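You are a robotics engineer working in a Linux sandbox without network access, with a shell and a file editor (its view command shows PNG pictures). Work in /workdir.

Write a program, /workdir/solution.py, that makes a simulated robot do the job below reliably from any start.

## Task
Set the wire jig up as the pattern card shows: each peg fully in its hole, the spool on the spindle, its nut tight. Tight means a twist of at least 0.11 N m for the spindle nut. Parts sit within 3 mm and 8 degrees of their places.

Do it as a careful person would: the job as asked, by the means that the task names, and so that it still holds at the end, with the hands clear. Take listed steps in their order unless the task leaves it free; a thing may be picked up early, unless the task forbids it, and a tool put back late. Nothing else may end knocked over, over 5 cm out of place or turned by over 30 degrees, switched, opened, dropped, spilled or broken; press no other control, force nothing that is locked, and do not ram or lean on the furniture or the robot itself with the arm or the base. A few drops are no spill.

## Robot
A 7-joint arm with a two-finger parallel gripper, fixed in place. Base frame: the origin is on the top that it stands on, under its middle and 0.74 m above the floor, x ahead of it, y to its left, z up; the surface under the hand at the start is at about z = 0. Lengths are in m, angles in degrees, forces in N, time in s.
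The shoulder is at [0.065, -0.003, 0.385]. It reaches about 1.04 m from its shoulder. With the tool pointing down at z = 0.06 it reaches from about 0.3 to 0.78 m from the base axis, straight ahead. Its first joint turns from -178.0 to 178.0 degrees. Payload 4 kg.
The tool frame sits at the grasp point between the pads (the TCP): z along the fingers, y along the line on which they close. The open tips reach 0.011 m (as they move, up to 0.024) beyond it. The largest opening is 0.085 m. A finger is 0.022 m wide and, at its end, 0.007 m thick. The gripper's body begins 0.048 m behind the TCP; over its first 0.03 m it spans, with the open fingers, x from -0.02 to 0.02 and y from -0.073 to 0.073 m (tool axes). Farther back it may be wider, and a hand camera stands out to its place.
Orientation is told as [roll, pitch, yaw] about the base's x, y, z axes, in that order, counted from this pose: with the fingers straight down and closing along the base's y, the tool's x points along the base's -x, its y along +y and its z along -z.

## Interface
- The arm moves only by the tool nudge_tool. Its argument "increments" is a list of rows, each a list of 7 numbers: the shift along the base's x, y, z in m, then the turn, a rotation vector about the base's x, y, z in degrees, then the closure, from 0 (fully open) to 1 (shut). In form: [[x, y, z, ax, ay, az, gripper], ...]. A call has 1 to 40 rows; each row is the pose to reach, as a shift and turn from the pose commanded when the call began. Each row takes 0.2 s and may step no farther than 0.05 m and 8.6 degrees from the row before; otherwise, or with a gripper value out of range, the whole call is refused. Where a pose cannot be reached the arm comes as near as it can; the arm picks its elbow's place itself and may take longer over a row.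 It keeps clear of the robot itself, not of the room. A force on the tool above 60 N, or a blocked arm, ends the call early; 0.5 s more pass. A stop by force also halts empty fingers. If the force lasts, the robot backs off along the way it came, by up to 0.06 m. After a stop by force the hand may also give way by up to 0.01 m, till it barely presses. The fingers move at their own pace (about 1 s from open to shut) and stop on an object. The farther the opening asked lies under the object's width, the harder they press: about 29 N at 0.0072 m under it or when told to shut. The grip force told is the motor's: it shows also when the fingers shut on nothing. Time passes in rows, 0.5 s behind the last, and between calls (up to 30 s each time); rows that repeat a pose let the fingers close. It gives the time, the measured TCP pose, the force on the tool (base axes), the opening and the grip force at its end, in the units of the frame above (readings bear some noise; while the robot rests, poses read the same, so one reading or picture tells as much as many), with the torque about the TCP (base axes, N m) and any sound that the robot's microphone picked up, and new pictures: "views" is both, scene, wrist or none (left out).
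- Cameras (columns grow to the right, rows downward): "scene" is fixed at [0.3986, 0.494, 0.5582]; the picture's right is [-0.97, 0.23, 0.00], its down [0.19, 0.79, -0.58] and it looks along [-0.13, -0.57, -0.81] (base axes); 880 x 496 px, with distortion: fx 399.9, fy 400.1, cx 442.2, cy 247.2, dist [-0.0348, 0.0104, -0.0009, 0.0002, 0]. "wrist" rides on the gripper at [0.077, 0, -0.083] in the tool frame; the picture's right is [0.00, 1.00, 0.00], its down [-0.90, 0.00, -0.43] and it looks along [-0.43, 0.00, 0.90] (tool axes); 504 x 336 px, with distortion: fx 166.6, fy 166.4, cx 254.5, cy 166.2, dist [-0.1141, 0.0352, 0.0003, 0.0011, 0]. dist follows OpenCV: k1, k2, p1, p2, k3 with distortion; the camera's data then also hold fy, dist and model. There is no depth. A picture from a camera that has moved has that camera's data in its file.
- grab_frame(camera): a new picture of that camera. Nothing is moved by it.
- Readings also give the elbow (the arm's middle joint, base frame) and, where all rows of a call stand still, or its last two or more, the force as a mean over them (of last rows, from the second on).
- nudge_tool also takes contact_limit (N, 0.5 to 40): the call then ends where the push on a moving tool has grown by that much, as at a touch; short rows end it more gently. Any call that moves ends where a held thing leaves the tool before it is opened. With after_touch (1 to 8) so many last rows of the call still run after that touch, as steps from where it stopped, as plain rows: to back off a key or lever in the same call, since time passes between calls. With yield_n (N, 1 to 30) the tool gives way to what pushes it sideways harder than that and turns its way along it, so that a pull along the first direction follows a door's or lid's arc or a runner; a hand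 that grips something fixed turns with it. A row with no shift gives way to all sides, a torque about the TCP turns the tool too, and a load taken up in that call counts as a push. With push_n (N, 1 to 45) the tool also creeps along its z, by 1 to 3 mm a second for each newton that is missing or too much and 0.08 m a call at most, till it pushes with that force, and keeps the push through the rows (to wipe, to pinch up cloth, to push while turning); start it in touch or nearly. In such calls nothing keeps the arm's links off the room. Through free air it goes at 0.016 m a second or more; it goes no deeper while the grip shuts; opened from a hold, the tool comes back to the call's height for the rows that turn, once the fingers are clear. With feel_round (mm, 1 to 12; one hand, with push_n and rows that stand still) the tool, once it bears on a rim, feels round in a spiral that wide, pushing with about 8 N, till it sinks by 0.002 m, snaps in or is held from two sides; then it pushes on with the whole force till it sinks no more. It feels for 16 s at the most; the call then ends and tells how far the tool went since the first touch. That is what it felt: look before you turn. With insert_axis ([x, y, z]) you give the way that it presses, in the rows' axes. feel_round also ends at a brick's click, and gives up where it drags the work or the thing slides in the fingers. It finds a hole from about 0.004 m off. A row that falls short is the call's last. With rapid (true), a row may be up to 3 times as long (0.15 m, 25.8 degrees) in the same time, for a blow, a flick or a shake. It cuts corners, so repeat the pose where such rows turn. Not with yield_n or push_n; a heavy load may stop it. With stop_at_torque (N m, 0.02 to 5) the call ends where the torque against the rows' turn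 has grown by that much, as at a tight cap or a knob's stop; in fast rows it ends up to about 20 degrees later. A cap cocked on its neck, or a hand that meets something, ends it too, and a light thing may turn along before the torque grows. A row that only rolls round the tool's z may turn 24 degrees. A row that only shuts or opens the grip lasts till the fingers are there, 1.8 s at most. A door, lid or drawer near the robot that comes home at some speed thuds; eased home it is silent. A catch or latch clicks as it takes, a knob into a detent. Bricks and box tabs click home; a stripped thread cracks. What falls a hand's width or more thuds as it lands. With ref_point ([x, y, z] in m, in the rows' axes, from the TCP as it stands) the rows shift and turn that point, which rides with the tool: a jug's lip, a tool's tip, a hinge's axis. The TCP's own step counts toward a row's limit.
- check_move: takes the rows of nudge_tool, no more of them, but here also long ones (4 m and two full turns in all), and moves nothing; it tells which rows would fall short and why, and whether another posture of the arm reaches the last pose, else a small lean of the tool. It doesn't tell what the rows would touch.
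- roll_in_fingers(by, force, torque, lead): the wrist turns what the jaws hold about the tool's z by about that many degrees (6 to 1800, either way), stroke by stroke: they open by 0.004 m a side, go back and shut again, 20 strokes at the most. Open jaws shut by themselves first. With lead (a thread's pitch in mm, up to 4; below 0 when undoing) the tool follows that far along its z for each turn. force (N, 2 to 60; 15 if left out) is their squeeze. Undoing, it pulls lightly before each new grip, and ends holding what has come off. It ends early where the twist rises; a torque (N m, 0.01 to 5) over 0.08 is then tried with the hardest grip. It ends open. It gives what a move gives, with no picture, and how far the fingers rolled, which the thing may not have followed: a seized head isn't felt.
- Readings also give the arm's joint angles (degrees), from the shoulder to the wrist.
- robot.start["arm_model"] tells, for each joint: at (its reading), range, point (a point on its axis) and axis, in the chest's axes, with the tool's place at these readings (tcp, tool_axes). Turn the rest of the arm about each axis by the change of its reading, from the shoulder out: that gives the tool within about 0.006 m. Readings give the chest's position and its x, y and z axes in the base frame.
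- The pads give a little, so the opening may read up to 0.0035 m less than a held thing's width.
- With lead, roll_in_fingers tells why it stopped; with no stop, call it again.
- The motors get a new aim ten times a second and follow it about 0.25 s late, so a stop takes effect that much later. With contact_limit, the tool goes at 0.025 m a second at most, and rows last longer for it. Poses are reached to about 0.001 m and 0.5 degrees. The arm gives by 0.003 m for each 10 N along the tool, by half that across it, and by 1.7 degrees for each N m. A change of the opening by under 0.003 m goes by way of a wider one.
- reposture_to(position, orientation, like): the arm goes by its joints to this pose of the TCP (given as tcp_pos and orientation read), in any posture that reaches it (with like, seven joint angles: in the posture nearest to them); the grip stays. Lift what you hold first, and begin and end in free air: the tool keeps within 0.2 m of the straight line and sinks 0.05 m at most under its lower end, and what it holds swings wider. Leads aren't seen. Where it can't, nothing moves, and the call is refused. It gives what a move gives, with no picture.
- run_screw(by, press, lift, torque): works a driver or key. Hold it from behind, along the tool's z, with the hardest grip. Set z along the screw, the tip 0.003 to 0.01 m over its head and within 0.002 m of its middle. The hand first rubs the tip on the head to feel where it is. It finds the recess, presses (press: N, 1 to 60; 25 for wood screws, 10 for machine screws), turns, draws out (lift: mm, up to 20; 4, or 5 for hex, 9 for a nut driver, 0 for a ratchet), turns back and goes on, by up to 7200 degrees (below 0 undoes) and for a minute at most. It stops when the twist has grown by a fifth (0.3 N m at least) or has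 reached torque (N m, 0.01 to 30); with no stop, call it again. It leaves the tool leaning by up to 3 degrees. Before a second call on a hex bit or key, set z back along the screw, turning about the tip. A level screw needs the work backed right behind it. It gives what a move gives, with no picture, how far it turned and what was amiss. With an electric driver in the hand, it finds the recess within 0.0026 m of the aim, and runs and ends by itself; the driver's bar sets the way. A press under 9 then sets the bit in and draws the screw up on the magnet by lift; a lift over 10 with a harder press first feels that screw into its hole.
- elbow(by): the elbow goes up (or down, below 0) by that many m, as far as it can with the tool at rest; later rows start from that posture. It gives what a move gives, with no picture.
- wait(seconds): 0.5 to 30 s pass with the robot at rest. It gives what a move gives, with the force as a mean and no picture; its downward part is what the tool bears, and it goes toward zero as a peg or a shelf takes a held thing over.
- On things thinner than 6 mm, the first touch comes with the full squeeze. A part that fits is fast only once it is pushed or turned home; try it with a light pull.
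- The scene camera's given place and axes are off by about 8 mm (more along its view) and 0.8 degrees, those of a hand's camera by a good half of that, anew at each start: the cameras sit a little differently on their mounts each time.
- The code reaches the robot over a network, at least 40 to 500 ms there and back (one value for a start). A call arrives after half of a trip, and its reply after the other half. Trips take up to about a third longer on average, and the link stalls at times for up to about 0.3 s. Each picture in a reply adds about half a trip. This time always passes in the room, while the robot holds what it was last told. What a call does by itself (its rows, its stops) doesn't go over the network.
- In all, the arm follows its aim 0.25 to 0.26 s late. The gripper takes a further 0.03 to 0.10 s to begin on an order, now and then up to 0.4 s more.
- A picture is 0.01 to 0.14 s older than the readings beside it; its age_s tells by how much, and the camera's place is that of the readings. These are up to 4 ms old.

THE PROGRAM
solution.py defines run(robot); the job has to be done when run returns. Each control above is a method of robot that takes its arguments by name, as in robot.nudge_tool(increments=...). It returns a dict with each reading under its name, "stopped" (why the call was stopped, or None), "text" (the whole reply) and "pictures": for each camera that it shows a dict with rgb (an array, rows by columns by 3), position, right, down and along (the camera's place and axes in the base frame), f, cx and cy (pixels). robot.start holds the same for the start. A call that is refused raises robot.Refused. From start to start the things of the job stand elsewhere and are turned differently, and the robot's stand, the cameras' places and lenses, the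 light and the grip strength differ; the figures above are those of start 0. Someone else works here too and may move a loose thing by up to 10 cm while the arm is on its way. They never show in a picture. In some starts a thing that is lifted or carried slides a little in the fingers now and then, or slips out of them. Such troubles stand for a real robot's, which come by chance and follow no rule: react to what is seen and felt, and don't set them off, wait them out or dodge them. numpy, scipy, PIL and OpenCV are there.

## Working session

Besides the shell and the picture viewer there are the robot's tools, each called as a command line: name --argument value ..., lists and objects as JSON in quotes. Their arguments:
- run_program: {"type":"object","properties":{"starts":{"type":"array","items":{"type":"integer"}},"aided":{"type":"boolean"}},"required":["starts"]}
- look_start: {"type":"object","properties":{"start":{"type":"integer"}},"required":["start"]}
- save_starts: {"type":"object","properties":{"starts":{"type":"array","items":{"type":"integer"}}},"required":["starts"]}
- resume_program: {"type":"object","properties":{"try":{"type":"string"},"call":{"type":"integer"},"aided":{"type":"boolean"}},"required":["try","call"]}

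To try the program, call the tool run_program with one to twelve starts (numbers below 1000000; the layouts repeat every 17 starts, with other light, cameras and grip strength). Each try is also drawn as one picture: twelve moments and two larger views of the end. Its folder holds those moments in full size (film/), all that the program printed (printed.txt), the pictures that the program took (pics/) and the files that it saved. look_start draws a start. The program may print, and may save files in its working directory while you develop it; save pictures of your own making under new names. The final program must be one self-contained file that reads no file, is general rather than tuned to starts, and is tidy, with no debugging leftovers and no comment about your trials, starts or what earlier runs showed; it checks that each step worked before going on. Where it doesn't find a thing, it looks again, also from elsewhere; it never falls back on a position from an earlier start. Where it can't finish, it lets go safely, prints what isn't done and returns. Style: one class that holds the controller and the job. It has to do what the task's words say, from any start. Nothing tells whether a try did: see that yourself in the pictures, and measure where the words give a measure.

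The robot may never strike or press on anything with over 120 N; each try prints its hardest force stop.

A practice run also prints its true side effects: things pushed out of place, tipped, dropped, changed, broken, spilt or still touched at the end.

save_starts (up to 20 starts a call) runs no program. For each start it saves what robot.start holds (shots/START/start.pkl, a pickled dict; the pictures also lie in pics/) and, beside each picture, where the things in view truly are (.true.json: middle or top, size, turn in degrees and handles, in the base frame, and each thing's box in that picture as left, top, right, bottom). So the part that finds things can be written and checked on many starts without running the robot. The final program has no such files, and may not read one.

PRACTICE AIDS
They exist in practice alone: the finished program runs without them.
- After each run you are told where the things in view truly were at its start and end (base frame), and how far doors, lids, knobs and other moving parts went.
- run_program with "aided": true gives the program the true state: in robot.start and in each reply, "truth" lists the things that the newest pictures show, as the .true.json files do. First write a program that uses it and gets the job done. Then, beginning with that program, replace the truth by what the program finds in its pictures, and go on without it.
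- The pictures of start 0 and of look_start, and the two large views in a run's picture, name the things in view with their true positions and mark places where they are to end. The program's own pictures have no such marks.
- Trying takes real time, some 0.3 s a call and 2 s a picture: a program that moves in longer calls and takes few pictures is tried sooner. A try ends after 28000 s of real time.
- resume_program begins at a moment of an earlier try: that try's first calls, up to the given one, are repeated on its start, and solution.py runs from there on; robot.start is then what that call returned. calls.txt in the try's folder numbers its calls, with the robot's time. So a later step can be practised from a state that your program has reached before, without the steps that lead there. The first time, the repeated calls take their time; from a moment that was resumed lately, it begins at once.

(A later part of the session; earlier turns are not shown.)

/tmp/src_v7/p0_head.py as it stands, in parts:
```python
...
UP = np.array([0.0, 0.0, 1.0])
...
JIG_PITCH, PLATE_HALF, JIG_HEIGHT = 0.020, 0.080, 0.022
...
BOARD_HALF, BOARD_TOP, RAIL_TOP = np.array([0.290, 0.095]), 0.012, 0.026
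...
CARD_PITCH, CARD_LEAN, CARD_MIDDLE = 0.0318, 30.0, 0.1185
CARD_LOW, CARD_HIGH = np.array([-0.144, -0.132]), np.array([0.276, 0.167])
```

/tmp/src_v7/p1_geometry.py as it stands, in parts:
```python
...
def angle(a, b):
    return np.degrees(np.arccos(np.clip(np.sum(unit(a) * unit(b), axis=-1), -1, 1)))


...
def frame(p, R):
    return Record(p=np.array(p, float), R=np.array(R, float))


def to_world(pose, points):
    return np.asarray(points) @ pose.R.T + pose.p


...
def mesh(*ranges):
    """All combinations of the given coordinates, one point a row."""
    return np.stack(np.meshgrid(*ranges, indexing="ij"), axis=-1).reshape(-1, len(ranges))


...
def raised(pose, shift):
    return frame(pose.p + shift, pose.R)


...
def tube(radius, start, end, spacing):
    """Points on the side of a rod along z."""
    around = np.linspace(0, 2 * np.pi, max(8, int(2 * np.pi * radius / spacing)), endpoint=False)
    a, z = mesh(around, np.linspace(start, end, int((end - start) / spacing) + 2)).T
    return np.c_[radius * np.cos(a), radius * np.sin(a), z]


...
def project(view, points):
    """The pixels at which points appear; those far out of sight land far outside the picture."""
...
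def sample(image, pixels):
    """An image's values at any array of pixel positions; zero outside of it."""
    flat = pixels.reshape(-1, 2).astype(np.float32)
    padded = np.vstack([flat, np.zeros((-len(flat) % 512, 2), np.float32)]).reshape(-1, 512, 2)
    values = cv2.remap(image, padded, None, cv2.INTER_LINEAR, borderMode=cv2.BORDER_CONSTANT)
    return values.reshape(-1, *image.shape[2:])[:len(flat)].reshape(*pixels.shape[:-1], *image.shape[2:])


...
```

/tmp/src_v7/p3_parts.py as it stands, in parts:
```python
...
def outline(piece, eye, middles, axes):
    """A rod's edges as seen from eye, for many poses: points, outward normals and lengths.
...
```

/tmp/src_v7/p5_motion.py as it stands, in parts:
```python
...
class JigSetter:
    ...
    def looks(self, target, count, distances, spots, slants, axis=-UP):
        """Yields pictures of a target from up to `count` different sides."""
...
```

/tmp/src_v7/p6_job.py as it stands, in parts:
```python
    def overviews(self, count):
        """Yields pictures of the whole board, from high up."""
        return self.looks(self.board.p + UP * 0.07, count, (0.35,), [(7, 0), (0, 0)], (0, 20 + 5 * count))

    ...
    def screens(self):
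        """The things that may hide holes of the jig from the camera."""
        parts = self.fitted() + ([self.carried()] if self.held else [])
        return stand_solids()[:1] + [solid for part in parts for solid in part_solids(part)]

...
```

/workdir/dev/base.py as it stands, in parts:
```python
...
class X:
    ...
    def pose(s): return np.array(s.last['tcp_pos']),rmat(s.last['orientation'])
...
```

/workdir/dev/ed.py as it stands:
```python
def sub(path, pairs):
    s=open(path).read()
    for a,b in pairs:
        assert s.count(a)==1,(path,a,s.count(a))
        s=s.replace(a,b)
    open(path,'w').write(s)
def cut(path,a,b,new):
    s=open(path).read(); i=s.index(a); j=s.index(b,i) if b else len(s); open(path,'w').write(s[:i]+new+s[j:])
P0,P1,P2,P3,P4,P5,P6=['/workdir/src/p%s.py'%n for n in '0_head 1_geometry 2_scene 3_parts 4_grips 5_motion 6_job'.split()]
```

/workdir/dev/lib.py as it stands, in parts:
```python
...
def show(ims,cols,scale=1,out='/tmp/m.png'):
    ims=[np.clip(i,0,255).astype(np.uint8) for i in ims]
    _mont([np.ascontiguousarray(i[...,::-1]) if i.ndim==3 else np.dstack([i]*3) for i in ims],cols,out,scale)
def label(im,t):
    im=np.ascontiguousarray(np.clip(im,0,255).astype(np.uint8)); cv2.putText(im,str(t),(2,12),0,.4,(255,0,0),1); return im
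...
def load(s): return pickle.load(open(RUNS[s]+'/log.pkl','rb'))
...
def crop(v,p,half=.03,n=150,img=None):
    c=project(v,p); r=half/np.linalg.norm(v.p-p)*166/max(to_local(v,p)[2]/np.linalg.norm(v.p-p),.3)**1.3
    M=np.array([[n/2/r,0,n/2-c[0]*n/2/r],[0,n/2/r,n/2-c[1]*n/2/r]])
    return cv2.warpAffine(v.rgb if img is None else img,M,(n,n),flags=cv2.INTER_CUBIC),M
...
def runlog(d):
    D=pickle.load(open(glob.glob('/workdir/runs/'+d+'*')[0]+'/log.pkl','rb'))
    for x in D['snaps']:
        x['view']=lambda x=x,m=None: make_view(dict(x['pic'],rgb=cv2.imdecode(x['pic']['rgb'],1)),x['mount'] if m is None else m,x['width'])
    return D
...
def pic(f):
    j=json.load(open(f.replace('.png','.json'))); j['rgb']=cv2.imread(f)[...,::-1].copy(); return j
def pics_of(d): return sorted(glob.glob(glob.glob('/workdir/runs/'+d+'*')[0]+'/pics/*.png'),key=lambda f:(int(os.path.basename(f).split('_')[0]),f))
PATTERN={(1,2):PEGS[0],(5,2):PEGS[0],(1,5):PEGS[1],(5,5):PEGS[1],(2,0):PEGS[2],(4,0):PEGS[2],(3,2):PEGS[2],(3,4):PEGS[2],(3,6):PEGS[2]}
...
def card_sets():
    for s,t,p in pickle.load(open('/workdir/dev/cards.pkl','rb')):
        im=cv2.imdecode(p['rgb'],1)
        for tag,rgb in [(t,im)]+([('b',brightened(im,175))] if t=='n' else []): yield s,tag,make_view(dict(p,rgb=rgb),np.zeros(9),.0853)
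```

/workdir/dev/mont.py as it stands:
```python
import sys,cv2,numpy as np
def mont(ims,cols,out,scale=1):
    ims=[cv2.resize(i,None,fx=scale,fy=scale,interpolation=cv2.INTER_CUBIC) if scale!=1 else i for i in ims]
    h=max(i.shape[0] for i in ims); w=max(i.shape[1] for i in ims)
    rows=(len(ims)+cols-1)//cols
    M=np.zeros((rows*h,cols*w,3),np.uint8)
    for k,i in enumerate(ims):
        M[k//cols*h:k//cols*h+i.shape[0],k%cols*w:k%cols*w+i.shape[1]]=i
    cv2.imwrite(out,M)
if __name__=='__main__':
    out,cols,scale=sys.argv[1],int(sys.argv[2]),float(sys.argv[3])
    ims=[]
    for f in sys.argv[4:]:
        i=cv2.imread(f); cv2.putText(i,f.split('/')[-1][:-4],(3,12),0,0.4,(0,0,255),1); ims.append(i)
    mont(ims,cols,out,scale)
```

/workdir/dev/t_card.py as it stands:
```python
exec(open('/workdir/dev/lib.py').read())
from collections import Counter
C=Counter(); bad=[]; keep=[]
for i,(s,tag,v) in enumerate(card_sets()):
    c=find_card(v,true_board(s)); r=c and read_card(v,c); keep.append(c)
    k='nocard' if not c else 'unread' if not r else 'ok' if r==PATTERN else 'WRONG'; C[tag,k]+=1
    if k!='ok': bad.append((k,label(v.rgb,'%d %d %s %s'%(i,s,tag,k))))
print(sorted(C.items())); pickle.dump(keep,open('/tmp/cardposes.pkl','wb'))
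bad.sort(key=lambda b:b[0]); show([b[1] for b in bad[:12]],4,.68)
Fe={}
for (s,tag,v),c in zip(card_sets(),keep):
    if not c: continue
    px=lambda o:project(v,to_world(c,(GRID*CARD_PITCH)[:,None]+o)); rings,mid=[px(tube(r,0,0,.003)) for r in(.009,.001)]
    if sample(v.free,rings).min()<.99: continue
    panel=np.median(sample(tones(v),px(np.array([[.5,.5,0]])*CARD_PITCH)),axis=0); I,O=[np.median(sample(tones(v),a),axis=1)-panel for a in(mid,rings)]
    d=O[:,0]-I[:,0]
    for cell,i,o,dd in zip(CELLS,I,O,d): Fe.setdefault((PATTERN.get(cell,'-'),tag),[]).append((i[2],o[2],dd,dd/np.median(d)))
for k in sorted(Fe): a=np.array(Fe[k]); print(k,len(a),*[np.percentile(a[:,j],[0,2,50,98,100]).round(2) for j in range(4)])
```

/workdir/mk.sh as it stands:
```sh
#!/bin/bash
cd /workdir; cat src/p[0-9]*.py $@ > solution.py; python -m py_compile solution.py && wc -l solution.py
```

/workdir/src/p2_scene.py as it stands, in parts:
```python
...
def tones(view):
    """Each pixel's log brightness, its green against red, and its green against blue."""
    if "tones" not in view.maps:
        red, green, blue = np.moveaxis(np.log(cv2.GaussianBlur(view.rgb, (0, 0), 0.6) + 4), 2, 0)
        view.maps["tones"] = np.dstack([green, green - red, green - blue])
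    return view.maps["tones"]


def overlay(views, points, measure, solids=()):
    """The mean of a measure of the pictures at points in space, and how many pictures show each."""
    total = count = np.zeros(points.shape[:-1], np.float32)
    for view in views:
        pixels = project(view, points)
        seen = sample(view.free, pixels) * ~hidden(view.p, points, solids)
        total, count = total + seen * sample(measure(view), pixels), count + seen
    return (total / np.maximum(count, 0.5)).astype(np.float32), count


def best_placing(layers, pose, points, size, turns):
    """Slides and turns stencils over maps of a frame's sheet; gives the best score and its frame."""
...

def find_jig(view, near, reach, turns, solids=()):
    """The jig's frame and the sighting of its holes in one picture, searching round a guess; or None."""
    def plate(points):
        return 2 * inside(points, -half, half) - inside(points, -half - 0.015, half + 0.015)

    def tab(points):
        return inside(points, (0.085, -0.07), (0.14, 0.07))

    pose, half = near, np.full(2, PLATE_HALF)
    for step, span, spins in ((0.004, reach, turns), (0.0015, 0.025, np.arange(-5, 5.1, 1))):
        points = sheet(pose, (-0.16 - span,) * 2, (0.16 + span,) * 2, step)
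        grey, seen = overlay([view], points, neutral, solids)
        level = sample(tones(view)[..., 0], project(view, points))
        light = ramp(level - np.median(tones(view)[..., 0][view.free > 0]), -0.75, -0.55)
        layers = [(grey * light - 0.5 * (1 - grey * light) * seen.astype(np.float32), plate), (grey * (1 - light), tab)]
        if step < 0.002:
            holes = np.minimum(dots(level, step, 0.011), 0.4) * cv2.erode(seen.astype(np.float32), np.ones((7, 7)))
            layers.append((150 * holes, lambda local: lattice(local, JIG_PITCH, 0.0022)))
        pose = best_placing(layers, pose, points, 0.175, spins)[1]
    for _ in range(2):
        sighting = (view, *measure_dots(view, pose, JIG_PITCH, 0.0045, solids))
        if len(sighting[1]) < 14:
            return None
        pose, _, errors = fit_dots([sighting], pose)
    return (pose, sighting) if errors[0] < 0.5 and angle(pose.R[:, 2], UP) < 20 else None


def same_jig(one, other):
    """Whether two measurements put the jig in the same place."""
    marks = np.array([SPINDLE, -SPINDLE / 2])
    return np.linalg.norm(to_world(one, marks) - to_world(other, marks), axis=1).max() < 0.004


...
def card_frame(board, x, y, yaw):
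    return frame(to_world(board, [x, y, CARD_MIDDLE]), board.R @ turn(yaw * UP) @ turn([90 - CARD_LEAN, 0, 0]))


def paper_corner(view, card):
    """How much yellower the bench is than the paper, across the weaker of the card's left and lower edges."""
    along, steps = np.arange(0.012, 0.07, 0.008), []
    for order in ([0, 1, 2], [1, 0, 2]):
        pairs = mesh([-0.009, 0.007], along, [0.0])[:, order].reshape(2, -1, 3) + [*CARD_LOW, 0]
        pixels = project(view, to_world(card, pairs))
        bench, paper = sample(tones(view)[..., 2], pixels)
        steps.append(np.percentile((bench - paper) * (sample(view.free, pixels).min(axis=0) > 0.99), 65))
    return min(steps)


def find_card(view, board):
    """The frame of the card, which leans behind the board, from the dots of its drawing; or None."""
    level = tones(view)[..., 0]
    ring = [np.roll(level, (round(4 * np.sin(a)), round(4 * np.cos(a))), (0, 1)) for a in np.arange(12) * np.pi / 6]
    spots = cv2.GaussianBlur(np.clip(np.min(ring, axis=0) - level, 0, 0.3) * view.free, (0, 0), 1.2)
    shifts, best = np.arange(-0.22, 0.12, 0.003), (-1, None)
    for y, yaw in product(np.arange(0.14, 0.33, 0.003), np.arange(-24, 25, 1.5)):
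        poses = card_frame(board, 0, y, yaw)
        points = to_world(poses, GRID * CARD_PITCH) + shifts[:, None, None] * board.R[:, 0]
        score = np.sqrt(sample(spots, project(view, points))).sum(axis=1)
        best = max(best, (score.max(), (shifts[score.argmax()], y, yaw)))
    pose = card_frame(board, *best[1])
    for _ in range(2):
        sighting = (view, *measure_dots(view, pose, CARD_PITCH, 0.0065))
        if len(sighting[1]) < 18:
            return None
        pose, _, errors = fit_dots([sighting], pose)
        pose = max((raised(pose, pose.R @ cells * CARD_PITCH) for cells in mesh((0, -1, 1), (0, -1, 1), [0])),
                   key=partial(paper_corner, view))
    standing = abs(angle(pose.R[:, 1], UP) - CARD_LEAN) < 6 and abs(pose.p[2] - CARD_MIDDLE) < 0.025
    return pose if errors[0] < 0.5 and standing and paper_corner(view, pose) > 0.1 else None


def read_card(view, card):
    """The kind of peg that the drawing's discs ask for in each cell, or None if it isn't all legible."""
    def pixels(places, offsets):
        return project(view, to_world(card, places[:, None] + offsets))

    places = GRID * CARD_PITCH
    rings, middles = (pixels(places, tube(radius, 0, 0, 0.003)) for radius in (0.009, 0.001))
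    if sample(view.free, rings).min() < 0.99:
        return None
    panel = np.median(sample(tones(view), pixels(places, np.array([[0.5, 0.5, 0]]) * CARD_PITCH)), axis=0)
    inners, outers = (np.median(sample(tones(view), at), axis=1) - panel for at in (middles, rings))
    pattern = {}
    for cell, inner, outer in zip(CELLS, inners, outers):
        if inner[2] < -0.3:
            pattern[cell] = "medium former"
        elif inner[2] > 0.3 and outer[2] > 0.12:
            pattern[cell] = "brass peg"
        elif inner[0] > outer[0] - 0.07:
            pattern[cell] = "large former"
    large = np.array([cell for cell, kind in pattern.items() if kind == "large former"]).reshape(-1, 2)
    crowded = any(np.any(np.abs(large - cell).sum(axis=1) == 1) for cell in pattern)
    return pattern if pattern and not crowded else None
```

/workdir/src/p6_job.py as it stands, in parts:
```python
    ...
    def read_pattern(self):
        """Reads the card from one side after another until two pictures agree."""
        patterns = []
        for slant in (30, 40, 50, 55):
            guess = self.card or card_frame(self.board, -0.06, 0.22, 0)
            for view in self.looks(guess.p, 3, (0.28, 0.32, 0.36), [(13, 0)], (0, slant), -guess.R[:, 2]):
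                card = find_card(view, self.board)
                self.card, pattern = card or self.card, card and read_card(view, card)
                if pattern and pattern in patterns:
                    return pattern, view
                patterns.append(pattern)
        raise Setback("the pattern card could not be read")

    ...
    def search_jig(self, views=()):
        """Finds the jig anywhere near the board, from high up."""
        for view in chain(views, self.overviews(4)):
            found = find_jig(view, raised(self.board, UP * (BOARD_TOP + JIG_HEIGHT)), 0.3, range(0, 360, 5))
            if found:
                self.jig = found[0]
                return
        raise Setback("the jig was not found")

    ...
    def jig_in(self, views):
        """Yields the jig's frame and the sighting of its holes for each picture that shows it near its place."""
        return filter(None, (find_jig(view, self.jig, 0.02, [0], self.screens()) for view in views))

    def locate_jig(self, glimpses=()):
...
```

```bash
cd /workdir; cat > /tmp/e.py <<'EOF'
exec(open('/workdir/dev/ed.py').read())
cut(P2,'def paper_corner','def find_card','''def step_across(view, card, lines, order, tone):
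    """How much higher a tone is on the first of two lines along the card's face than on the second."""
    pixels = project(view, to_world(card, lines[:, order].reshape(2, -1, 3)))
    first, second = sample(tones(view)[..., tone], pixels)
    return np.percentile((first - second) * (sample(view.free, pixels).min(axis=0) > 0.99), 60)


def framing(view, card):
    """Above one where the sides of the drawing's grey panel, or the paper's corner, show at their places."""
    across, along = np.array([-0.009, 0.007]), np.arange(0.012, 0.07, 0.008)
    sides = [step_across(view, card, mesh([3.76 * side, 3.35 * side], np.arange(-2.5, 3), [0]) * CARD_PITCH,
                         [0, 1, 2], tone=0) for side in (1, -1)]
    corner = [step_across(view, card, mesh(CARD_LOW[k] + across, CARD_LOW[1 - k] + along, [0]), [k, 1 - k, 2], tone=2)
              for k in (0, 1)]
    return np.clip(min(sides) / 0.02, 0, 2) + np.clip(min(corner) / 0.1, 0, 3)


''')
sub(P2,[('''        pose = max((raised(pose, pose.R @ cells * CARD_PITCH) for cells in mesh((0, -1, 1), (0, -1, 1), [0])),
                   key=partial(paper_corner, view))
    standing = abs(angle(pose.R[:, 1], UP) - CARD_LEAN) < 6 and abs(pose.p[2] - CARD_MIDDLE) < 0.025
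    return pose if errors[0] < 0.5 and standing and paper_corner(view, pose) > 0.1 else None''',
'''        pose = max((raised(pose, pose.R @ cells * CARD_PITCH) for cells in mesh((0, -1, 1), (0, -1, 1), [0])),
                   key=lambda card: framing(view, card) - 40 * abs(card.p[2] - CARD_MIDDLE))
    standing = abs(angle(pose.R[:, 1], UP) - CARD_LEAN) < 6 and abs(pose.p[2] - CARD_MIDDLE) < 0.025
    return pose if errors[0] < 0.5 and standing and framing(view, pose) > 1 else None''')])
EOF
python /tmp/e.py; time python dev/t_card.py
```

```text
[(('b', 'WRONG'), 2), (('b', 'nocard'), 9), (('b', 'ok'), 92), (('b', 'unread'), 16), (('n', 'ok'), 103), (('n', 'unread'), 16), (('o', 'WRONG'), 2), (('o', 'ok'), 27), (('o', 'unread'), 19)]
('-', 'b') 3800 [-0.12 -0.08  0.03  0.17  0.27] [-0.   -0.   -0.    0.    0.03] [0.   0.16 0.57 0.97 1.15] [0.01 0.56 1.07 1.97 2.89]
('-', 'n') 4120 [-0.08 -0.05  0.    0.12  0.2 ] [-0.02 -0.01 -0.    0.03  0.04] [0.24 0.41 0.77 1.13 1.25] [0.51 0.73 1.05 1.53 1.98]
('-', 'o') 1520 [0.   0.02 0.05 0.12 0.15] [-0.05 -0.03  0.    0.03  0.06] [0.   0.06 0.28 0.61 0.82] [0.03 0.33 1.1  2.65 4.63]
('brass peg', 'b') 475 [0.52 0.56 0.66 0.78 0.81] [0.13 0.16 0.26 0.36 0.39] [-0.3  -0.18 -0.09  0.    0.  ] [-0.43 -0.33 -0.16  0.    0.  ]
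('brass peg', 'n') 515 [0.58 0.62 0.69 0.72 0.74] [0.17 0.19 0.25 0.31 0.34] [-0.31 -0.19 -0.11 -0.04  0.  ] [-0.34 -0.26 -0.16 -0.07  0.01]
('brass peg', 'o') 190 [0.49 0.6  0.71 0.75 0.77] [0.18 0.19 0.26 0.32 0.33] [-0.1  -0.08 -0.03  0.01  0.03] [-0.36 -0.3  -0.11  0.05  0.14]
('large former', 'b') 190 [-0. -0.  0.  0.  0.] [-0. -0.  0.  0.  0.] [-0.  0.  0.  0.  0.] [-0.  0.  0.  0.  0.]
('large former', 'n') 206 [-0.07 -0.01  0.02  0.04  0.05] [-0.07 -0.01  0.02  0.04  0.05] [-0.01 -0.    0.    0.01  0.01] [-0.01 -0.01  0.    0.01  0.01]
('large former', 'o') 76 [-0.06 -0.05 -0.    0.    0.  ] [-0.05 -0.05 -0.    0.    0.  ] [-0. -0.  0.  0.  0.] [-0.01 -0.01  0.    0.02  0.02]
('medium former', 'b') 190 [-0.59 -0.58 -0.48 -0.36 -0.33] [-0.58 -0.57 -0.49 -0.37 -0.33] [-0.04 -0.03 -0.01  0.    0.01] [-0.12 -0.09 -0.02  0.    0.02]
('medium former', 'n') 206 [-0.58 -0.57 -0.55 -0.52 -0.51] [-0.57 -0.56 -0.54 -0.5  -0.48] [-0.04 -0.03 -0.01  0.    0.01] [-0.05 -0.05 -0.01  0.    0.01]
('medium former', 'o') 76 [-0.51 -0.51 -0.46 -0.42 -0.4 ] [-0.48 -0.48 -0.43 -0.37 -0.37] [-0.03 -0.03 -0.01  0.02  0.02] [-0.16 -0.14 -0.05  0.1   0.13]
real	2m34.052s
user	2m33.954s
sys	0m0.256s
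```

```bash
cd /workdir; cat > /tmp/e.py <<'EOF'
exec(open('/workdir/dev/ed.py').read())
sub(P2,[('''        if inner[2] < -0.3:''','''        if inner[2] < -0.23:'''),
('''        elif inner[0] > outer[0] - 0.07:
            pattern[cell] = "large former"
''','''        elif inner[0] > outer[0] - 0.025:
            pattern[cell] = "large former"
        elif inner[0] > outer[0] - 0.07:
            return None
''')])
sub(P6,[('''        for slant in (30, 40, 50, 55):
            guess = self.card or card_frame(self.board, -0.06, 0.22, 0)
            for view in self.looks(guess.p, 3, (0.28, 0.32, 0.36), [(13, 0)], (0, slant), -guess.R[:, 2]):
''','''        for slant, nearest in ((30, 0.28), (40, 0.23), (50, 0.28), (55, 0.23)):
            guess, distances = self.card or card_frame(self.board, -0.06, 0.22, 0), np.arange(nearest, 0.37, 0.04)
            for view in self.looks(guess.p, 3, distances, [(13, 0)], (0, slant), -guess.R[:, 2]):
''')])
EOF
python /tmp/e.py; cat > /tmp/t.py <<'EOF'
exec(open('/workdir/dev/lib.py').read())
from collections import Counter
keep=pickle.load(open('/tmp/cardposes.pkl','rb')); C=Counter()
for (s,tag,v),c in zip(card_sets(),keep):
    r=c and read_card(v,c); k='nocard' if not c else 'unread' if not r else 'ok' if r==PATTERN else 'WRONG'; C[tag,k]+=1
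    if tag=='o': print(s,k,c and round(np.linalg.norm(v.p-c.p),2),end='; ')
print(sorted(C.items()))
fs=pics_of('031_start170015')
show([label(cv2.resize(pic(f)['rgb'],(504,336)),os.path.basename(f)) for f in fs[:6]],3,1)
EOF
python /tmp/t.py
```

```text
170015 unread 0.3; 170015 ok 0.34; 170015 ok 0.33; 170015 ok 0.33; 170015 ok 0.34; 170015 unread 0.34; 170015 unread 0.29; 170015 unread 0.32; 170015 ok 0.32; 170015 unread 0.29; 170015 ok 0.34; 170015 unread 0.34; 170015 unread 0.3; 170015 ok 0.34; 170015 ok 0.33; 170015 ok 0.33; 170015 ok 0.34; 170015 unread 0.34; 170015 unread 0.3; 170015 unread 0.32; 170015 unread 0.32; 170015 unread 0.28; 170015 ok 0.34; 170015 ok 0.34; 170015 ok 0.3; 170015 ok 0.34; 170015 ok 0.33; 170015 ok 0.33; 170015 ok 0.34; 170015 unread 0.34; 170015 ok 0.29; 170015 unread 0.32; 170015 unread 0.32; 170015 unread 0.28; 170015 ok 0.34; 170015 ok 0.34; 170015 unread 0.3; 170015 ok 0.34; 170015 ok 0.33; 170015 ok 0.33; 170015 ok 0.34; 170015 ok 0.34; 170015 unread 0.29; 170015 unread 0.32; 170015 ok 0.32; 170015 unread 0.28; 170015 ok 0.34; 170015 unread 0.34; [(('b', 'nocard'), 9), (('b', 'ok'), 92), (('b', 'unread'), 18), (('n', 'ok'), 103), (('n', 'unread'), 16), (('o', 'ok'), 27), (('o', 'unread'), 21)]
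```

View /tmp/m.png

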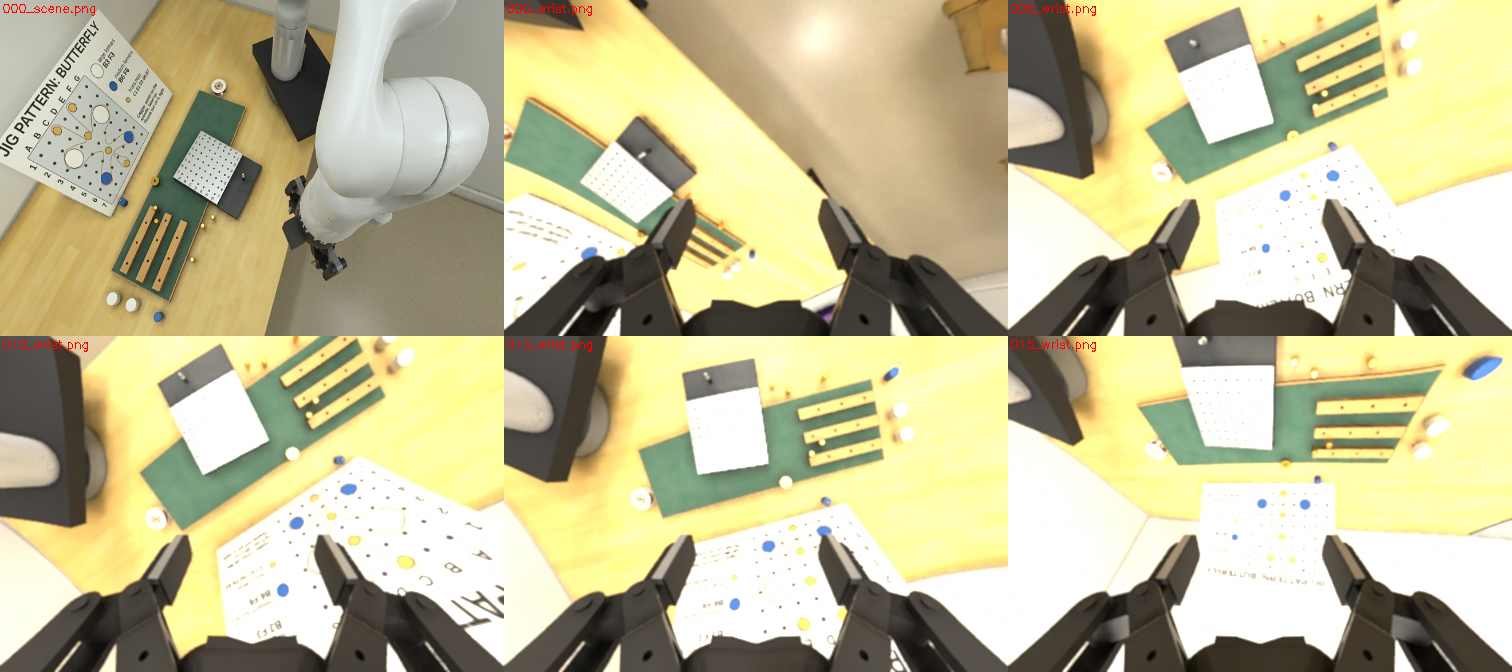

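```bash
cd /workdir; cat > /tmp/e.py <<'EOF'
exec(open('/workdir/dev/ed.py').read())
sub(P2,[('''def find_jig(view, near, reach, turns, solids=()):
    """The jig's frame and the sighting of its holes in one picture, searching round a guess; or None."""
''','''def place_jig(view, near, reach, turns, solids=()):
    """The frame round a guess at which the jig's light plate and dark base fit a picture best."""
'''),
('''        pose = best_placing(layers, pose, points, 0.175, spins)[1]
    for _ in range(2):
''','''        pose = best_placing(layers, pose, points, 0.175, spins)[1]
    return pose


def find_jig(view, pose, solids=()):
    """The jig's frame and the sighting of its holes in one picture, from its rough frame; or None."""
    for _ in range(2):
'''),
('''def same_jig(one, other):''','''def same_jig(one, other, within=0.004):'''),
('''axis=1).max() < 0.004
''','''axis=1).max() < within
''')])
sub(P6,[('''        """Finds the jig anywhere near the board, from high up."""
        for view in chain(views, self.overviews(4)):
            found = find_jig(view, raised(self.board, UP * (BOARD_TOP + JIG_HEIGHT)), 0.3, range(0, 360, 5))
            if found:
                self.jig = found[0]
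                return
''','''        """Finds the jig anywhere near the board: by its holes or, where they don't show, twice by its outline."""
        outlines = []
        for view in chain(views, self.overviews(4)):
            rough = place_jig(view, raised(self.board, UP * (BOARD_TOP + JIG_HEIGHT)), 0.3, range(0, 360, 5))
            found = find_jig(view, rough)
            if found or any(same_jig(rough, other, within=0.02) for other in outlines):
                self.jig = found[0] if found else rough
                return
            outlines.append(rough)
'''),
('''        return filter(None, (find_jig(view, self.jig, 0.02, [0], self.screens()) for view in views))
''','''        for view in views:
            found = find_jig(view, place_jig(view, self.jig, 0.02, [0], self.screens()), self.screens())
            if found:
                yield found
''')])
EOF
python /tmp/e.py; grep -n "find_jig" src/* dev/*.py | head -20; ./mk.sh dev/trace.py
```

```text
src/p2_scene.py:161:def find_jig(view, pose, solids=()):
src/p6_job.py:48:            found = find_jig(view, rough)
src/p6_job.py:62:            found = find_jig(view, place_jig(view, self.jig, 0.02, [0], self.screens()), self.screens())
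1999 solution.py
```

run_program --starts '[170015,6025,6022,6039,6079]' --aided true

```text
start 170015: the program ran to its end; ended at 1122 s after 469 calls; force stops 0; side effects: none; picture: runs/037_start170015/film.png
truly, at the start (base frame, m): wire jig middle [0.378, 0.173, 0.035], turned 128.0 degrees; large former middle [0.748, 0.348, 0.016], turned 174.0 degrees; large former middle [0.704, 0.381, 0.016], turned -166.0 degrees; medium former middle [0.646, 0.433, 0.016], turned -117.0 degrees; medium former middle [0.679, 0.125, 0.016], turned 165.0 degrees; brass peg middle [0.524, 0.354, 0.016], turned -112.0 degrees; brass peg middle [0.588, 0.228, 0.028], turned -19.0 degrees; brass peg middle [0.47, 0.291, 0.016], turned -1.0 degrees; brass peg middle [0.582, 0.195, 0.03], turned -53.0 degrees; brass peg middle [0.435, 0.282, 0.016], turned 80.0 degrees; copper spool middle [0.271, -0.101, 0.011], turned -72.0 degrees; spindle nut middle [0.568, 0.115, 0.019], turned -16.0 degrees; jig parts board middle [0.478, 0.144, 0.013], turned -135.0 degrees
truly, at the end (base frame, m): wire jig middle [0.378, 0.173, 0.035], turned 128.0 degrees; large former middle [0.358, 0.166, 0.039], turned 136.0 degrees; large former middle [0.407, 0.103, 0.039], turned 174.0 degrees; medium former middle [0.454, 0.139, 0.039], turned -138.0 degrees; medium former middle [0.405, 0.203, 0.039], turned 122.0 degrees; brass peg middle [0.383, 0.135, 0.039], turned -120.0 degrees; brass peg middle [0.363, 0.094, 0.039], turned -26.0 degrees; brass peg middle [0.446, 0.183, 0.039], turned -9.0 degrees; brass peg middle [0.339, 0.126, 0.039], turned -53.0 degrees; brass peg middle [0.414, 0.159, 0.039], turned 74.0 degrees; copper spool middle [0.312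, 0.226, 0.033], turned -4.0 degrees; spindle nut middle [0.312, 0.226, 0.053], turned 13.0 degrees; jig parts board middle [0.478, 0.144, 0.013], turned -135.0 degrees; jig pattern card middle [0.65, -0.072, 0.133], turned -134.0 degrees
The jig is set up as the card shows.

start 6025: the program ran to its end; ended at 1097 s after 530 calls; force stops 0; side effects: none; picture: runs/037_start6025/film.png
truly, at the start (base frame, m): wire jig middle [0.643, 0.236, 0.035], turned 0.0 degrees; large former middle [0.508, 0.1, 0.016], turned -31.0 degrees; large former middle [0.415, 0.118, 0.016], turned 126.0 degrees; medium former middle [0.354, 0.325, 0.028], turned 0.0 degrees; medium former middle [0.488, 0.199, 0.03], turned 65.0 degrees; brass peg middle [0.37, 0.117, 0.006], turned 15.0 degrees; brass peg middle [0.335, 0.371, 0.016], turned 156.0 degrees; brass peg middle [0.368, 0.096, 0.016], turned 121.0 degrees; brass peg middle [0.328, 0.107, 0.016], turned 4.0 degrees; brass peg middle [0.721, 0.105, 0.016], turned -111.0 degrees; copper spool middle [0.868, 0.202, 0.023], turned -56.0 degrees; spindle nut middle [0.569, 0.109, 0.007], turned 171.0 degrees; jig pattern card middle [0.609, 0.478, 0.133], turned -9.0 degrees; jig parts board middle [0.61, 0.236, 0.013], turned 0.0 degrees
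truly, at the end (base frame, m): wire jig middle [0.642, 0.235, 0.035], turned 0.0 degrees; large former middle [0.649, 0.255, 0.039], turned 163.0 degrees; large former middle [0.569, 0.256, 0.039], turned 140.0 degrees; medium former middle [0.569, 0.196, 0.039], turned -43.0 degrees; medium former middle [0.649, 0.195, 0.039], turned 49.0 degrees; brass peg middle [0.609, 0.216, 0.039], turned 69.0 degrees; brass peg middle [0.629, 0.295, 0.039], turned 126.0 degrees; brass peg middle [0.609, 0.176, 0.039], turned -138.0 degrees; brass peg middle [0.589, 0.296, 0.039], turned 19.0 degrees; brass peg middle [0.609, 0.256, 0.039], turned -37.0 degrees; copper spool middle [0.724, 0.255, 0.033], turned -72.0 degrees; spindle nut middle [0.724, 0.255, 0.053], turned -166.0 degrees; jig parts board middle [0.61, 0.236, 0.013], turned 0.0 degrees; jig pattern card middle [0.609, 0.478, 0.133], turned -9.0 degrees
Setback: the brass peg left the fingers.
The jig is set up as the card shows.

start 6022: the program ran to its end; ended at 904 s after 494 calls; force stops 0; side effects: none; picture: runs/037_start6022/film.png
truly, at the start (base frame, m): wire jig middle [0.49, 0.156, 0.035], turned -135.0 degrees; large former middle [0.698, 0.248, 0.028], turned -150.0 degrees; large former middle [0.745, 0.409, 0.016], turned 59.0 degrees; medium former middle [0.648, 0.271, 0.028], turned -92.0 degrees; medium former middle [0.678, 0.471, 0.016], turned -128.0 degrees; brass peg middle [0.611, 0.39, 0.028], turned -64.0 degrees; brass peg middle [0.371, 0.213, 0.016], turned 139.0 degrees; brass peg middle [0.662, 0.437, 0.028], turned -80.0 degrees; brass peg middle [0.523, 0.314, 0.028], turned 144.0 degrees; brass peg middle [0.51, 0.346, 0.016], turned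 -3.0 degrees; copper spool middle [0.368, -0.072, 0.023], turned 168.0 degrees; spindle nut middle [0.356, 0.063, 0.019], turned 28.0 degrees; jig parts board middle [0.513, 0.179, 0.013], turned -135.0 degrees; jig pattern card middle [0.675, -0.035, 0.133], turned -125.0 degrees
truly, at the end (base frame, m): wire jig middle [0.491, 0.156, 0.035], turned -135.0 degrees; large former middle [0.5, 0.138, 0.039], turned -117.0 degrees; large former middle [0.557, 0.194, 0.039], turned 45.0 degrees; medium former middle [0.515, 0.236, 0.039], turned -89.0 degrees; medium former middle [0.458, 0.18, 0.039], turned -143.0 degrees; brass peg middle [0.542, 0.123, 0.039], turned -78.0 degrees; brass peg middle [0.472, 0.222, 0.039], turned 139.0 degrees; brass peg middle [0.571, 0.151, 0.039], turned -94.0 degrees; brass peg middle [0.529, 0.165, 0.039], turned 113.0 degrees; brass peg middle [0.5, 0.194, 0.039], turned -19.0 degrees; copper spool middle [0.447, 0.084, 0.033], turned -177.0 degrees; spindle nut middle [0.447, 0.084, 0.053], turned 33.0 degrees; jig parts board middle [0.514, 0.18, 0.013], turned -135.0 degrees; jig pattern card middle [0.675, -0.035, 0.133], turned -125.0 degrees
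The jig is set up as the card shows.

start 6039: the program ran to its end; ended at 940 s after 462 calls; force stops 0; side effects: none; picture: runs/037_start6039/film.png
truly, at the start (base frame, m): wire jig middle [0.49, 0.156, 0.035], turned -135.0 degrees; large former middle [0.698, 0.248, 0.028], turned -150.0 degrees; large former middle [0.745, 0.409, 0.016], turned 59.0 degrees; medium former middle [0.648, 0.271, 0.028], turned -92.0 degrees; medium former middle [0.678, 0.471, 0.016], turned -128.0 degrees; brass peg middle [0.611, 0.39, 0.028], turned -64.0 degrees; brass peg middle [0.371, 0.213, 0.016], turned 139.0 degrees; brass peg middle [0.662, 0.437, 0.028], turned -80.0 degrees; brass peg middle [0.523, 0.314, 0.028], turned 144.0 degrees; brass peg middle [0.51, 0.346, 0.016], turned -3.0 degrees; copper spool middle [0.368, -0.072, 0.023], turned 168.0 degrees; spindle nut middle [0.356, 0.063, 0.019], turned 28.0 degrees; jig parts board middle [0.513, 0.179, 0.013], turned -135.0 degrees
truly, at the end (base frame, m): wire jig middle [0.489, 0.156, 0.035], turned -135.0 degrees; large former middle [0.499, 0.137, 0.039], turned -118.0 degrees; large former middle [0.556, 0.193, 0.039], turned 45.0 degrees; medium former middle [0.513, 0.235, 0.039], turned -92.0 degrees; medium former middle [0.456, 0.179, 0.039], turned -143.0 degrees; brass peg middle [0.541, 0.123, 0.039], turned -77.0 degrees; brass peg middle [0.569, 0.151, 0.039], turned 123.0 degrees; brass peg middle [0.527, 0.165, 0.039], turned -96.0 degrees; brass peg middle [0.499, 0.194, 0.039], turned 129.0 degrees; brass peg middle [0.47, 0.222, 0.039], turned -19.0 degrees; copper spool middle [0.446, 0.083, 0.033], turned 107.0 degrees; spindle nut middle [0.446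, 0.084, 0.053], turned 27.0 degrees; jig parts board middle [0.513, 0.179, 0.013], turned -135.0 degrees; jig pattern card middle [0.675, -0.035, 0.133], turned -125.0 degrees
The jig is set up as the card shows.

start 6079: the program ran to its end; ended at 979 s after 551 calls; force stops 0; side effects: none; picture: runs/037_start6079/film.png
truly, at the start (base frame, m): wire jig middle [0.384, 0.191, 0.035], turned -135.0 degrees; large former middle [0.704, 0.346, 0.016], turned -81.0 degrees; large former middle [0.424, 0.449, 0.016], turned -91.0 degrees; medium former middle [0.661, 0.462, 0.016], turned 96.0 degrees; medium former middle [0.4, 0.388, 0.016], turned 5.0 degrees; brass peg middle [0.592, 0.438, 0.028], turned 20.0 degrees; brass peg middle [0.55, 0.405, 0.028], turned 138.0 degrees; brass peg middle [0.555, 0.496, 0.016], turned -142.0 degrees; brass peg middle [0.64, 0.295, 0.016], turned -36.0 degrees; brass peg middle [0.596, 0.49, 0.016], turned -76.0 degrees; copper spool middle [0.225, 0.225, 0.011], turned 16.0 degrees; spindle nut middle [0.204, -0.033, 0.007], turned 20.0 degrees; jig pattern card middle [0.585, -0.001, 0.133], turned -136.0 degrees; jig parts board middle [0.407, 0.215, 0.013], turned -135.0 degrees
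truly, at the end (base frame, m): wire jig middle [0.384, 0.192, 0.035], turned -135.0 degrees; large former middle [0.394, 0.173, 0.039], turned -80.0 degrees; large former middle [0.451, 0.229, 0.039], turned -176.0 degrees; medium former middle [0.351, 0.215, 0.039], turned -105.0 degrees; medium former middle [0.408, 0.272, 0.039], turned -9.0 degrees; brass peg middle [0.394, 0.229, 0.039], turned 20.0 degrees; brass peg middle [0.422, 0.201, 0.039], turned 80.0 degrees; brass peg middle [0.465, 0.187, 0.039], turned -157.0 degrees; brass peg middle [0.437, 0.159, 0.039], turned -36.0 degrees; brass peg middle [0.366, 0.258, 0.039], turned -76.0 degrees; copper spool middle [0.341, 0.12, 0.033], turned -15.0 degrees; spindle nut middle [0.341, 0.12, 0.053], turned 55.0 degrees; jig parts board middle [0.408, 0.215, 0.013], turned -135.0 degrees; jig pattern card middle [0.585, -0.001, 0.133], turned -136.0 degrees
Setback: the medium former left the fingers.
Setback: the spool is no longer where it was.
The jig is set up as the card shows.
```

```bash
cd /workdir; for s in 170015 6025; do echo == $s; grep -E '< (survey|inspect|calibrate|search_jig|find_fixtures|read_pattern)|seen_at|label|! |SLIDE' runs/037_start$s/log.txt | sed 's/  */ /g' | cut -c1-170; done
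```

```text
== 170015
 < search_jig None [390.5 151.6 34. ] [-7.7 5.3 -1. ] 1s
 < read_pattern . 11s
 < calibrate None [398.1 146.7 34. ] [-0.4 0.2 -1. ][ 0.7 -1.2 7.3 -0.5 -0. 0.2 -0.2 -1. -1.1] 20s
 < find_fixtures None ['bD3', 'bD5', 'lB3', 'lF3', 'mB6', 'mF6', 'bD7', 'bC1', 'bE1', 'sle', 'nle'] 45s
 < survey None l0.78 l0.70 l0.33 l0.31 m0.57 m0.54 b0.56 b0.52 b0.47 b0.46 s0.66 s0.24 s0.23 n0.85 n0.52 32s
 < inspect large former[703.7 381.5 21. ] 0.74 err [-0.3 0.5 -0.5] tilt 0/0 14s
 seen_at 0.78 large former
 < inspect large former[748.5 348.4 21. ] 0.91 err [ 0.5 0.4 -0.5] tilt 0/0 11s
 seen_at 0.79 large former
 < inspect medium former[645.9 433.8 21. ] 0.80 err [-0.1 0.8 -0.5] tilt 0/0 13s
 seen_at 0.55 medium former
 < inspect brass peg[524.2 354.8 21. ] 0.95 err [ 0.2 0.8 -0.5] tilt 0/0 9s
 seen_at 0.66 brass peg
 < inspect medium former[678.5 125.5 10. ] 0.79 err [-0.5 0.5 -0.5] tilt 180/180 14s
 seen_at 0.48 medium former
 < inspect medium former[436.4 356.9 10. ] 0.92 err [-0.5 0.8 0. ] tilt 90/90 9s
 seen_at 0.59 medium former
 < inspect brass peg[435.1 282.4 21. ] 0.97 err [ 0.1 0.4 -0.5] tilt 0/0 13s
 seen_at 0.55 brass peg
 label -0.00
 < inspect brass peg[470.7 290.8 21. ] 0.85 err [ 0.7 -0.2 -0.5] tilt 0/0 11s
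 seen_at 0.68 brass peg
 < inspect brass peg[588.2 228.2 33. ] 0.94 err [ 0.2 0.2 -0.5] tilt 0/0 14s
 seen_at 0.70 brass peg
 < inspect brass peg[571.4 206.9 22.8] 0.95 err [ 0.7 0.2 -0.7] tilt 64/60 12s
 seen_at 0.90 brass peg
 label 0.13
 < inspect spool[ 271.5 -100.4 12.4] 0.91 err [0.5 0.6 1.4] tilt 2/0 16s
 seen_at 0.99 spool
 < inspect nut[567.9 115.8 21. ] 1.10 err [-0.1 0.8 0. ] tilt 0/0 10s
 seen_at 0.89 nut
 seen_at 0.35 brass peg
 seen_at 0.31 brass peg
 seen_at -0.02 large former
 seen_at 0.09 large former
 seen_at 0.53 medium former
 seen_at 0.52 medium former
 seen_at 0.29 brass peg
 seen_at 0.38 brass peg
 seen_at 0.38 brass peg
 seen_at 0.45 spool
 seen_at 0.66 nut
== 6025
 < search_jig None [607.1 242.9 34. ] [-2.4 7.5 -1. ] 1s
 < read_pattern . 11s
 < calibrate None [609.1 235.9 34.1] [-0.4 -0. -0.9][-1. 1.2 0.7 -0. -0.3 0. -0.8 -1.9 -1.9] 20s
 < find_fixtures None ['bD3', 'bD5', 'lB3', 'lF3', 'mB6', 'mF6', 'bD7', 'bC1', 'bE1', 'sle', 'nle'] 46s
 < survey None l0.82 l0.80 l0.32 l0.29 m0.65 m0.49 b0.57 b0.55 b0.53 b0.45 b0.23 s0.39 s0.25 n0.65 25s
 < inspect large former[414.2 117.8 21. ] 0.78 err [-0.8 -0.2 -0.5] tilt 0/0 13s
 seen_at 0.63 large former
 < inspect brass peg[371. 110.8 6. ] 0.99 err [-0.3 -0.9 0. ] tilt 90/90 14s
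 seen_at 0.71 brass peg
 ! bring the brass peg left the fingers
 ! set_down the brass peg left the fingers
 < survey None l0.75 l0.26 l0.24 m0.80 m0.73 b0.70 b0.54 b0.38 b0.38 b0.30 s0.42 s0.22 n0.49 26s
 < survey_jig None l0.24[-99. -24. -16.]0 TRUE 23s
 < inspect medium former[353.4 324.5 33. ] 0.82 err [-0.6 -0.5 -0.5] tilt 0/0 14s
 seen_at 0.61 medium former
 < inspect large former[516. 50.5 10. ] 0.69 err [-1. -0.5 -0.5] tilt 180/180 10s
 seen_at 0.48 large former
 < inspect large former[572. 25.4 14. ] 0.78 err [ 0. -0.1 0. ] tilt 90/90 9s
 seen_at 0.44 large former
 < inspect brass peg[490.1 120.3 6. ] 1.06 err [-1.1 0.3 0. ] tilt 90/90 11s
 seen_at 0.69 brass peg
 < inspect brass peg[720. 105.5 21. ] 0.85 err [-1. 0.5 -0.5] tilt 0/0 10s
 seen_at 0.72 brass peg
 < inspect medium former[487. 211.1 26.4] 1.01 err [-1.1 -1. -0.2] tilt 48/48 8s
 seen_at 0.88 medium former
 < inspect brass peg[357.1 69.2 6. ] 1.05 err [-1. 0.3 0. ] tilt 90/90 14s
 seen_at 0.71 brass peg
 < inspect brass peg[327. 107.1 21. ] 0.83 err [-1. 0.1 -0.5] tilt 0/0 11s
 seen_at 0.70 brass peg
 < inspect brass peg[334. 371.1 21. ] 0.94 err [-1. 0.1 -0.5] tilt 0/0 9s
 seen_at 0.73 brass peg
 label 0.05
 < inspect spool[866.4 202.6 24.4] 0.87 err [-1.6 0.6 1.4] tilt 2/0 12s
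 seen_at 1.03 spool
 < inspect nut[568. 109.6 9. ] 1.12 err [-1. 0.6 -0. ] tilt 0/0 8s
 seen_at 0.83 nut
 seen_at 0.26 brass peg
 seen_at 0.23 brass peg
 seen_at 0.01 large former
 seen_at 0.04 large former
 seen_at 0.54 medium former
 seen_at 0.63 medium former
 seen_at 0.30 brass peg
 seen_at 0.35 brass peg
 seen_at 0.34 brass peg
 seen_at 0.50 spool
 seen_at 0.60 nut
```

```bash
cd /workdir; grep -h "label" runs/*/log.txt | awk '{print $2}' | sort -n | tr '\n' ' '; cat > /tmp/t.py <<'EOF'
exec(open('/workdir/dev/lib.py').read())
ims=[]
for d in sorted(glob.glob('/workdir/runs/*/log.pkl')):
    name=d.split('/')[3]
    if int(name[:3])<14: continue
    try: D=runlog(name)
    except Exception as e: continue
    out=[]
    for x in D['snaps']:
        if 'inspect' not in x['stack']: continue
        T=[t for t in x['truth'] or [] if t['name']=='copper spool']
        if not T: continue
        t=T[0]; c=np.array(t['centre'])
        if min(t['tilt'],180-t['tilt'])>8: continue
        v=x['view']()
        if np.linalg.norm(v.p-c)>.2: continue
        face=frame(c+UP*.011,np.eye(3))
        rings=[project(v,to_world(face,tube(s*.027,0,0,.002))) for s in(.45,.82)]
        if sample(v.free,np.vstack(rings)).min()<.99: continue
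        l,r=[np.median(sample(tones(v)[...,1],q)) for q in rings]
        out.append('%.2f%s'%(r-l,'U' if t['tilt']>90 else ''))
        if (name.startswith('037') or t['tilt']>90) and len(out)<4: ims.append(label(crop(v,c,.045)[0],'%s %.2f'%(name[9:],r-l)))
    if out: print(name,*out[:9])
show(ims[-24:],8)
EOF
python /tmp/t.py | tail -32
```

```text
-0.58 -0.58 -0.49 -0.42 -0.38 -0.36 -0.36 -0.35 -0.35 -0.34 -0.32 -0.31 -0.30 -0.30 -0.30 -0.30 -0.30 -0.30 -0.30 -0.30 -0.29 -0.29 -0.29 -0.29 -0.29 -0.29 -0.29 -0.28 -0.28 -0.28 -0.28 -0.27 -0.27 -0.27 -0.27 -0.27 -0.26 -0.26 -0.25 -0.25 -0.24 -0.24 -0.23 -0.23 -0.22 -0.22 -0.22 -0.22 -0.22 -0.21 -0.21 -0.21 -0.21 -0.21 -0.21 -0.20 -0.20 -0.20 -0.20 -0.20 -0.19 -0.19 -0.19 -0.19 -0.19 -0.19 -0.19 -0.18 -0.18 -0.18 -0.18 -0.17 -0.17 -0.17 -0.17 -0.17 -0.17 -0.17 -0.17 -0.16 -0.16 -0.16 -0.16 -0.16 -0.16 -0.16 -0.15 -0.15 -0.14 -0.14 -0.14 -0.13 -0.13 -0.13 -0.12 -0.12 -0.12 -0.12 -0.12 -0.11 -0.11 -0.11 -0.10 -0.10 -0.10 -0.10 -0.08 -0.08 -0.08 -0.07 -0.07 -0.07 -0.06 -0.05 -0.04 -0.04 -0.03 -0.02 -0.02 -0.01 -0.01 -0.01 -0.01 -0.01 -0.01 -0.01 -0.01 -0.01 -0.01 -0.01 -0.00 -0.00 -0.00 -0.00 -0.00 -0.00 -0.00 -0.00 -0.00 -0.00 -0.00 -0.00 -0.00 -0.00 -0.00 0.00 0.00 0.00 0.00 0.00 0.00 0.00 0.00 0.00 0.00 0.00 0.00 0.00 0.00 0.00 0.00 0.00 0.00 0.00 0.00 0.01 0.01 0.01 0.01 0.02 0.02 0.03 0.05 0.07 0.07 0.08 0.10 0.10 0.11 0.11 0.11 0.11 0.12 0.12 0.13 0.13 0.13 0.14 0.14 0.14 0.14 0.14 0.15 0.15 0.15 0.15 0.15 0.15 0.15 0.15 0.15 0.15 0.15 0.16 0.16 0.16 0.17 0.17 0.17 0.17 0.17 0.18 0.18 0.18 0.18 0.18 0.18 0.18 0.19 0.19 0.19 0.19 0.19 0.20 0.20 0.20 0.20 0.20 0.20 0.20 0.20 0.20 0.21 0.21 0.21 0.21 0.21 0.21 0.22 0.22 0.22 0.22 0.22 0.22 0.22 0.22 0.22 0.23 0.23 0.23 0.23 0.23 0.23 0.23 0.23 0.23 0.23 0.23 0.23 0.24 0.24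 0.24 0.24 0.24 0.24 0.24 0.24 0.24 0.25 0.25 0.25 0.25 0.25 0.25 0.25 0.25 0.26 0.26 0.26 0.26 0.26 0.26 0.26 0.26 0.26 0.26 0.26 0.27 0.27 0.27 0.27 0.27 0.27 0.27 0.28 0.28 0.28 0.28 0.28 0.28 0.28 0.28 0.28 0.28 0.28 0.28 0.28 0.28 0.29 0.29 0.29 0.29 0.29 0.29 0.30 0.30 0.30 0.31 018_start168 0.20 0.19 0.18 0.20 0.20 0.20
019_start171 0.19 0.17 0.19 0.18 0.14
019_start172 0.20 0.20 0.20
019_start173 0.21 0.20 0.19 0.22 0.20 0.18 0.20
019_start175 0.19 0.20 0.18
019_start176 0.19 0.21 0.19 0.19 0.19 0.18 0.20 0.13
019_start178 0.21 0.22 0.22 0.21 0.14
019_start181 0.17 0.20 0.19 0.19
019_start182 0.18 0.18
019_start183 0.20 0.20
019_start184 0.20 0.20 0.21 0.18 0.19 0.21 0.19 0.21 0.19
021_start192 0.20 0.18 0.19
021_start205 0.16 0.19 0.19
021_start206 0.21 0.21 0.21 0.20
021_start209 0.19 0.21 0.21
021_start212 0.20 0.18 0.14 0.15 0.19
021_start215 0.20
021_start217 0.12
023_start192 0.15 0.18 0.19 0.24 0.23 0.25 0.23 0.25 0.23
024_start192 0.21 0.19 0.16 0.19 0.19
025_start192 0.19 0.16 0.18 0.19
027_start221 0.19 0.17
027_start227 0.20 0.20 0.19
027_start228 0.17 0.15 0.19 0.18 0.20
027_start229 0.18 0.24 0.21 0.18 0.12 0.23
030_start238 0.20 0.21 0.21 0.19
030_start250 0.18 0.18 0.17
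037_start170015 0.13
037_start6022 0.21 0.18 0.22 0.19
037_start6025 0.07 0.00 0.17 0.13
037_start6039 0.13 0.21 0.20
037_start6079 0.17 0.14 0.16 0.19 0.15
```

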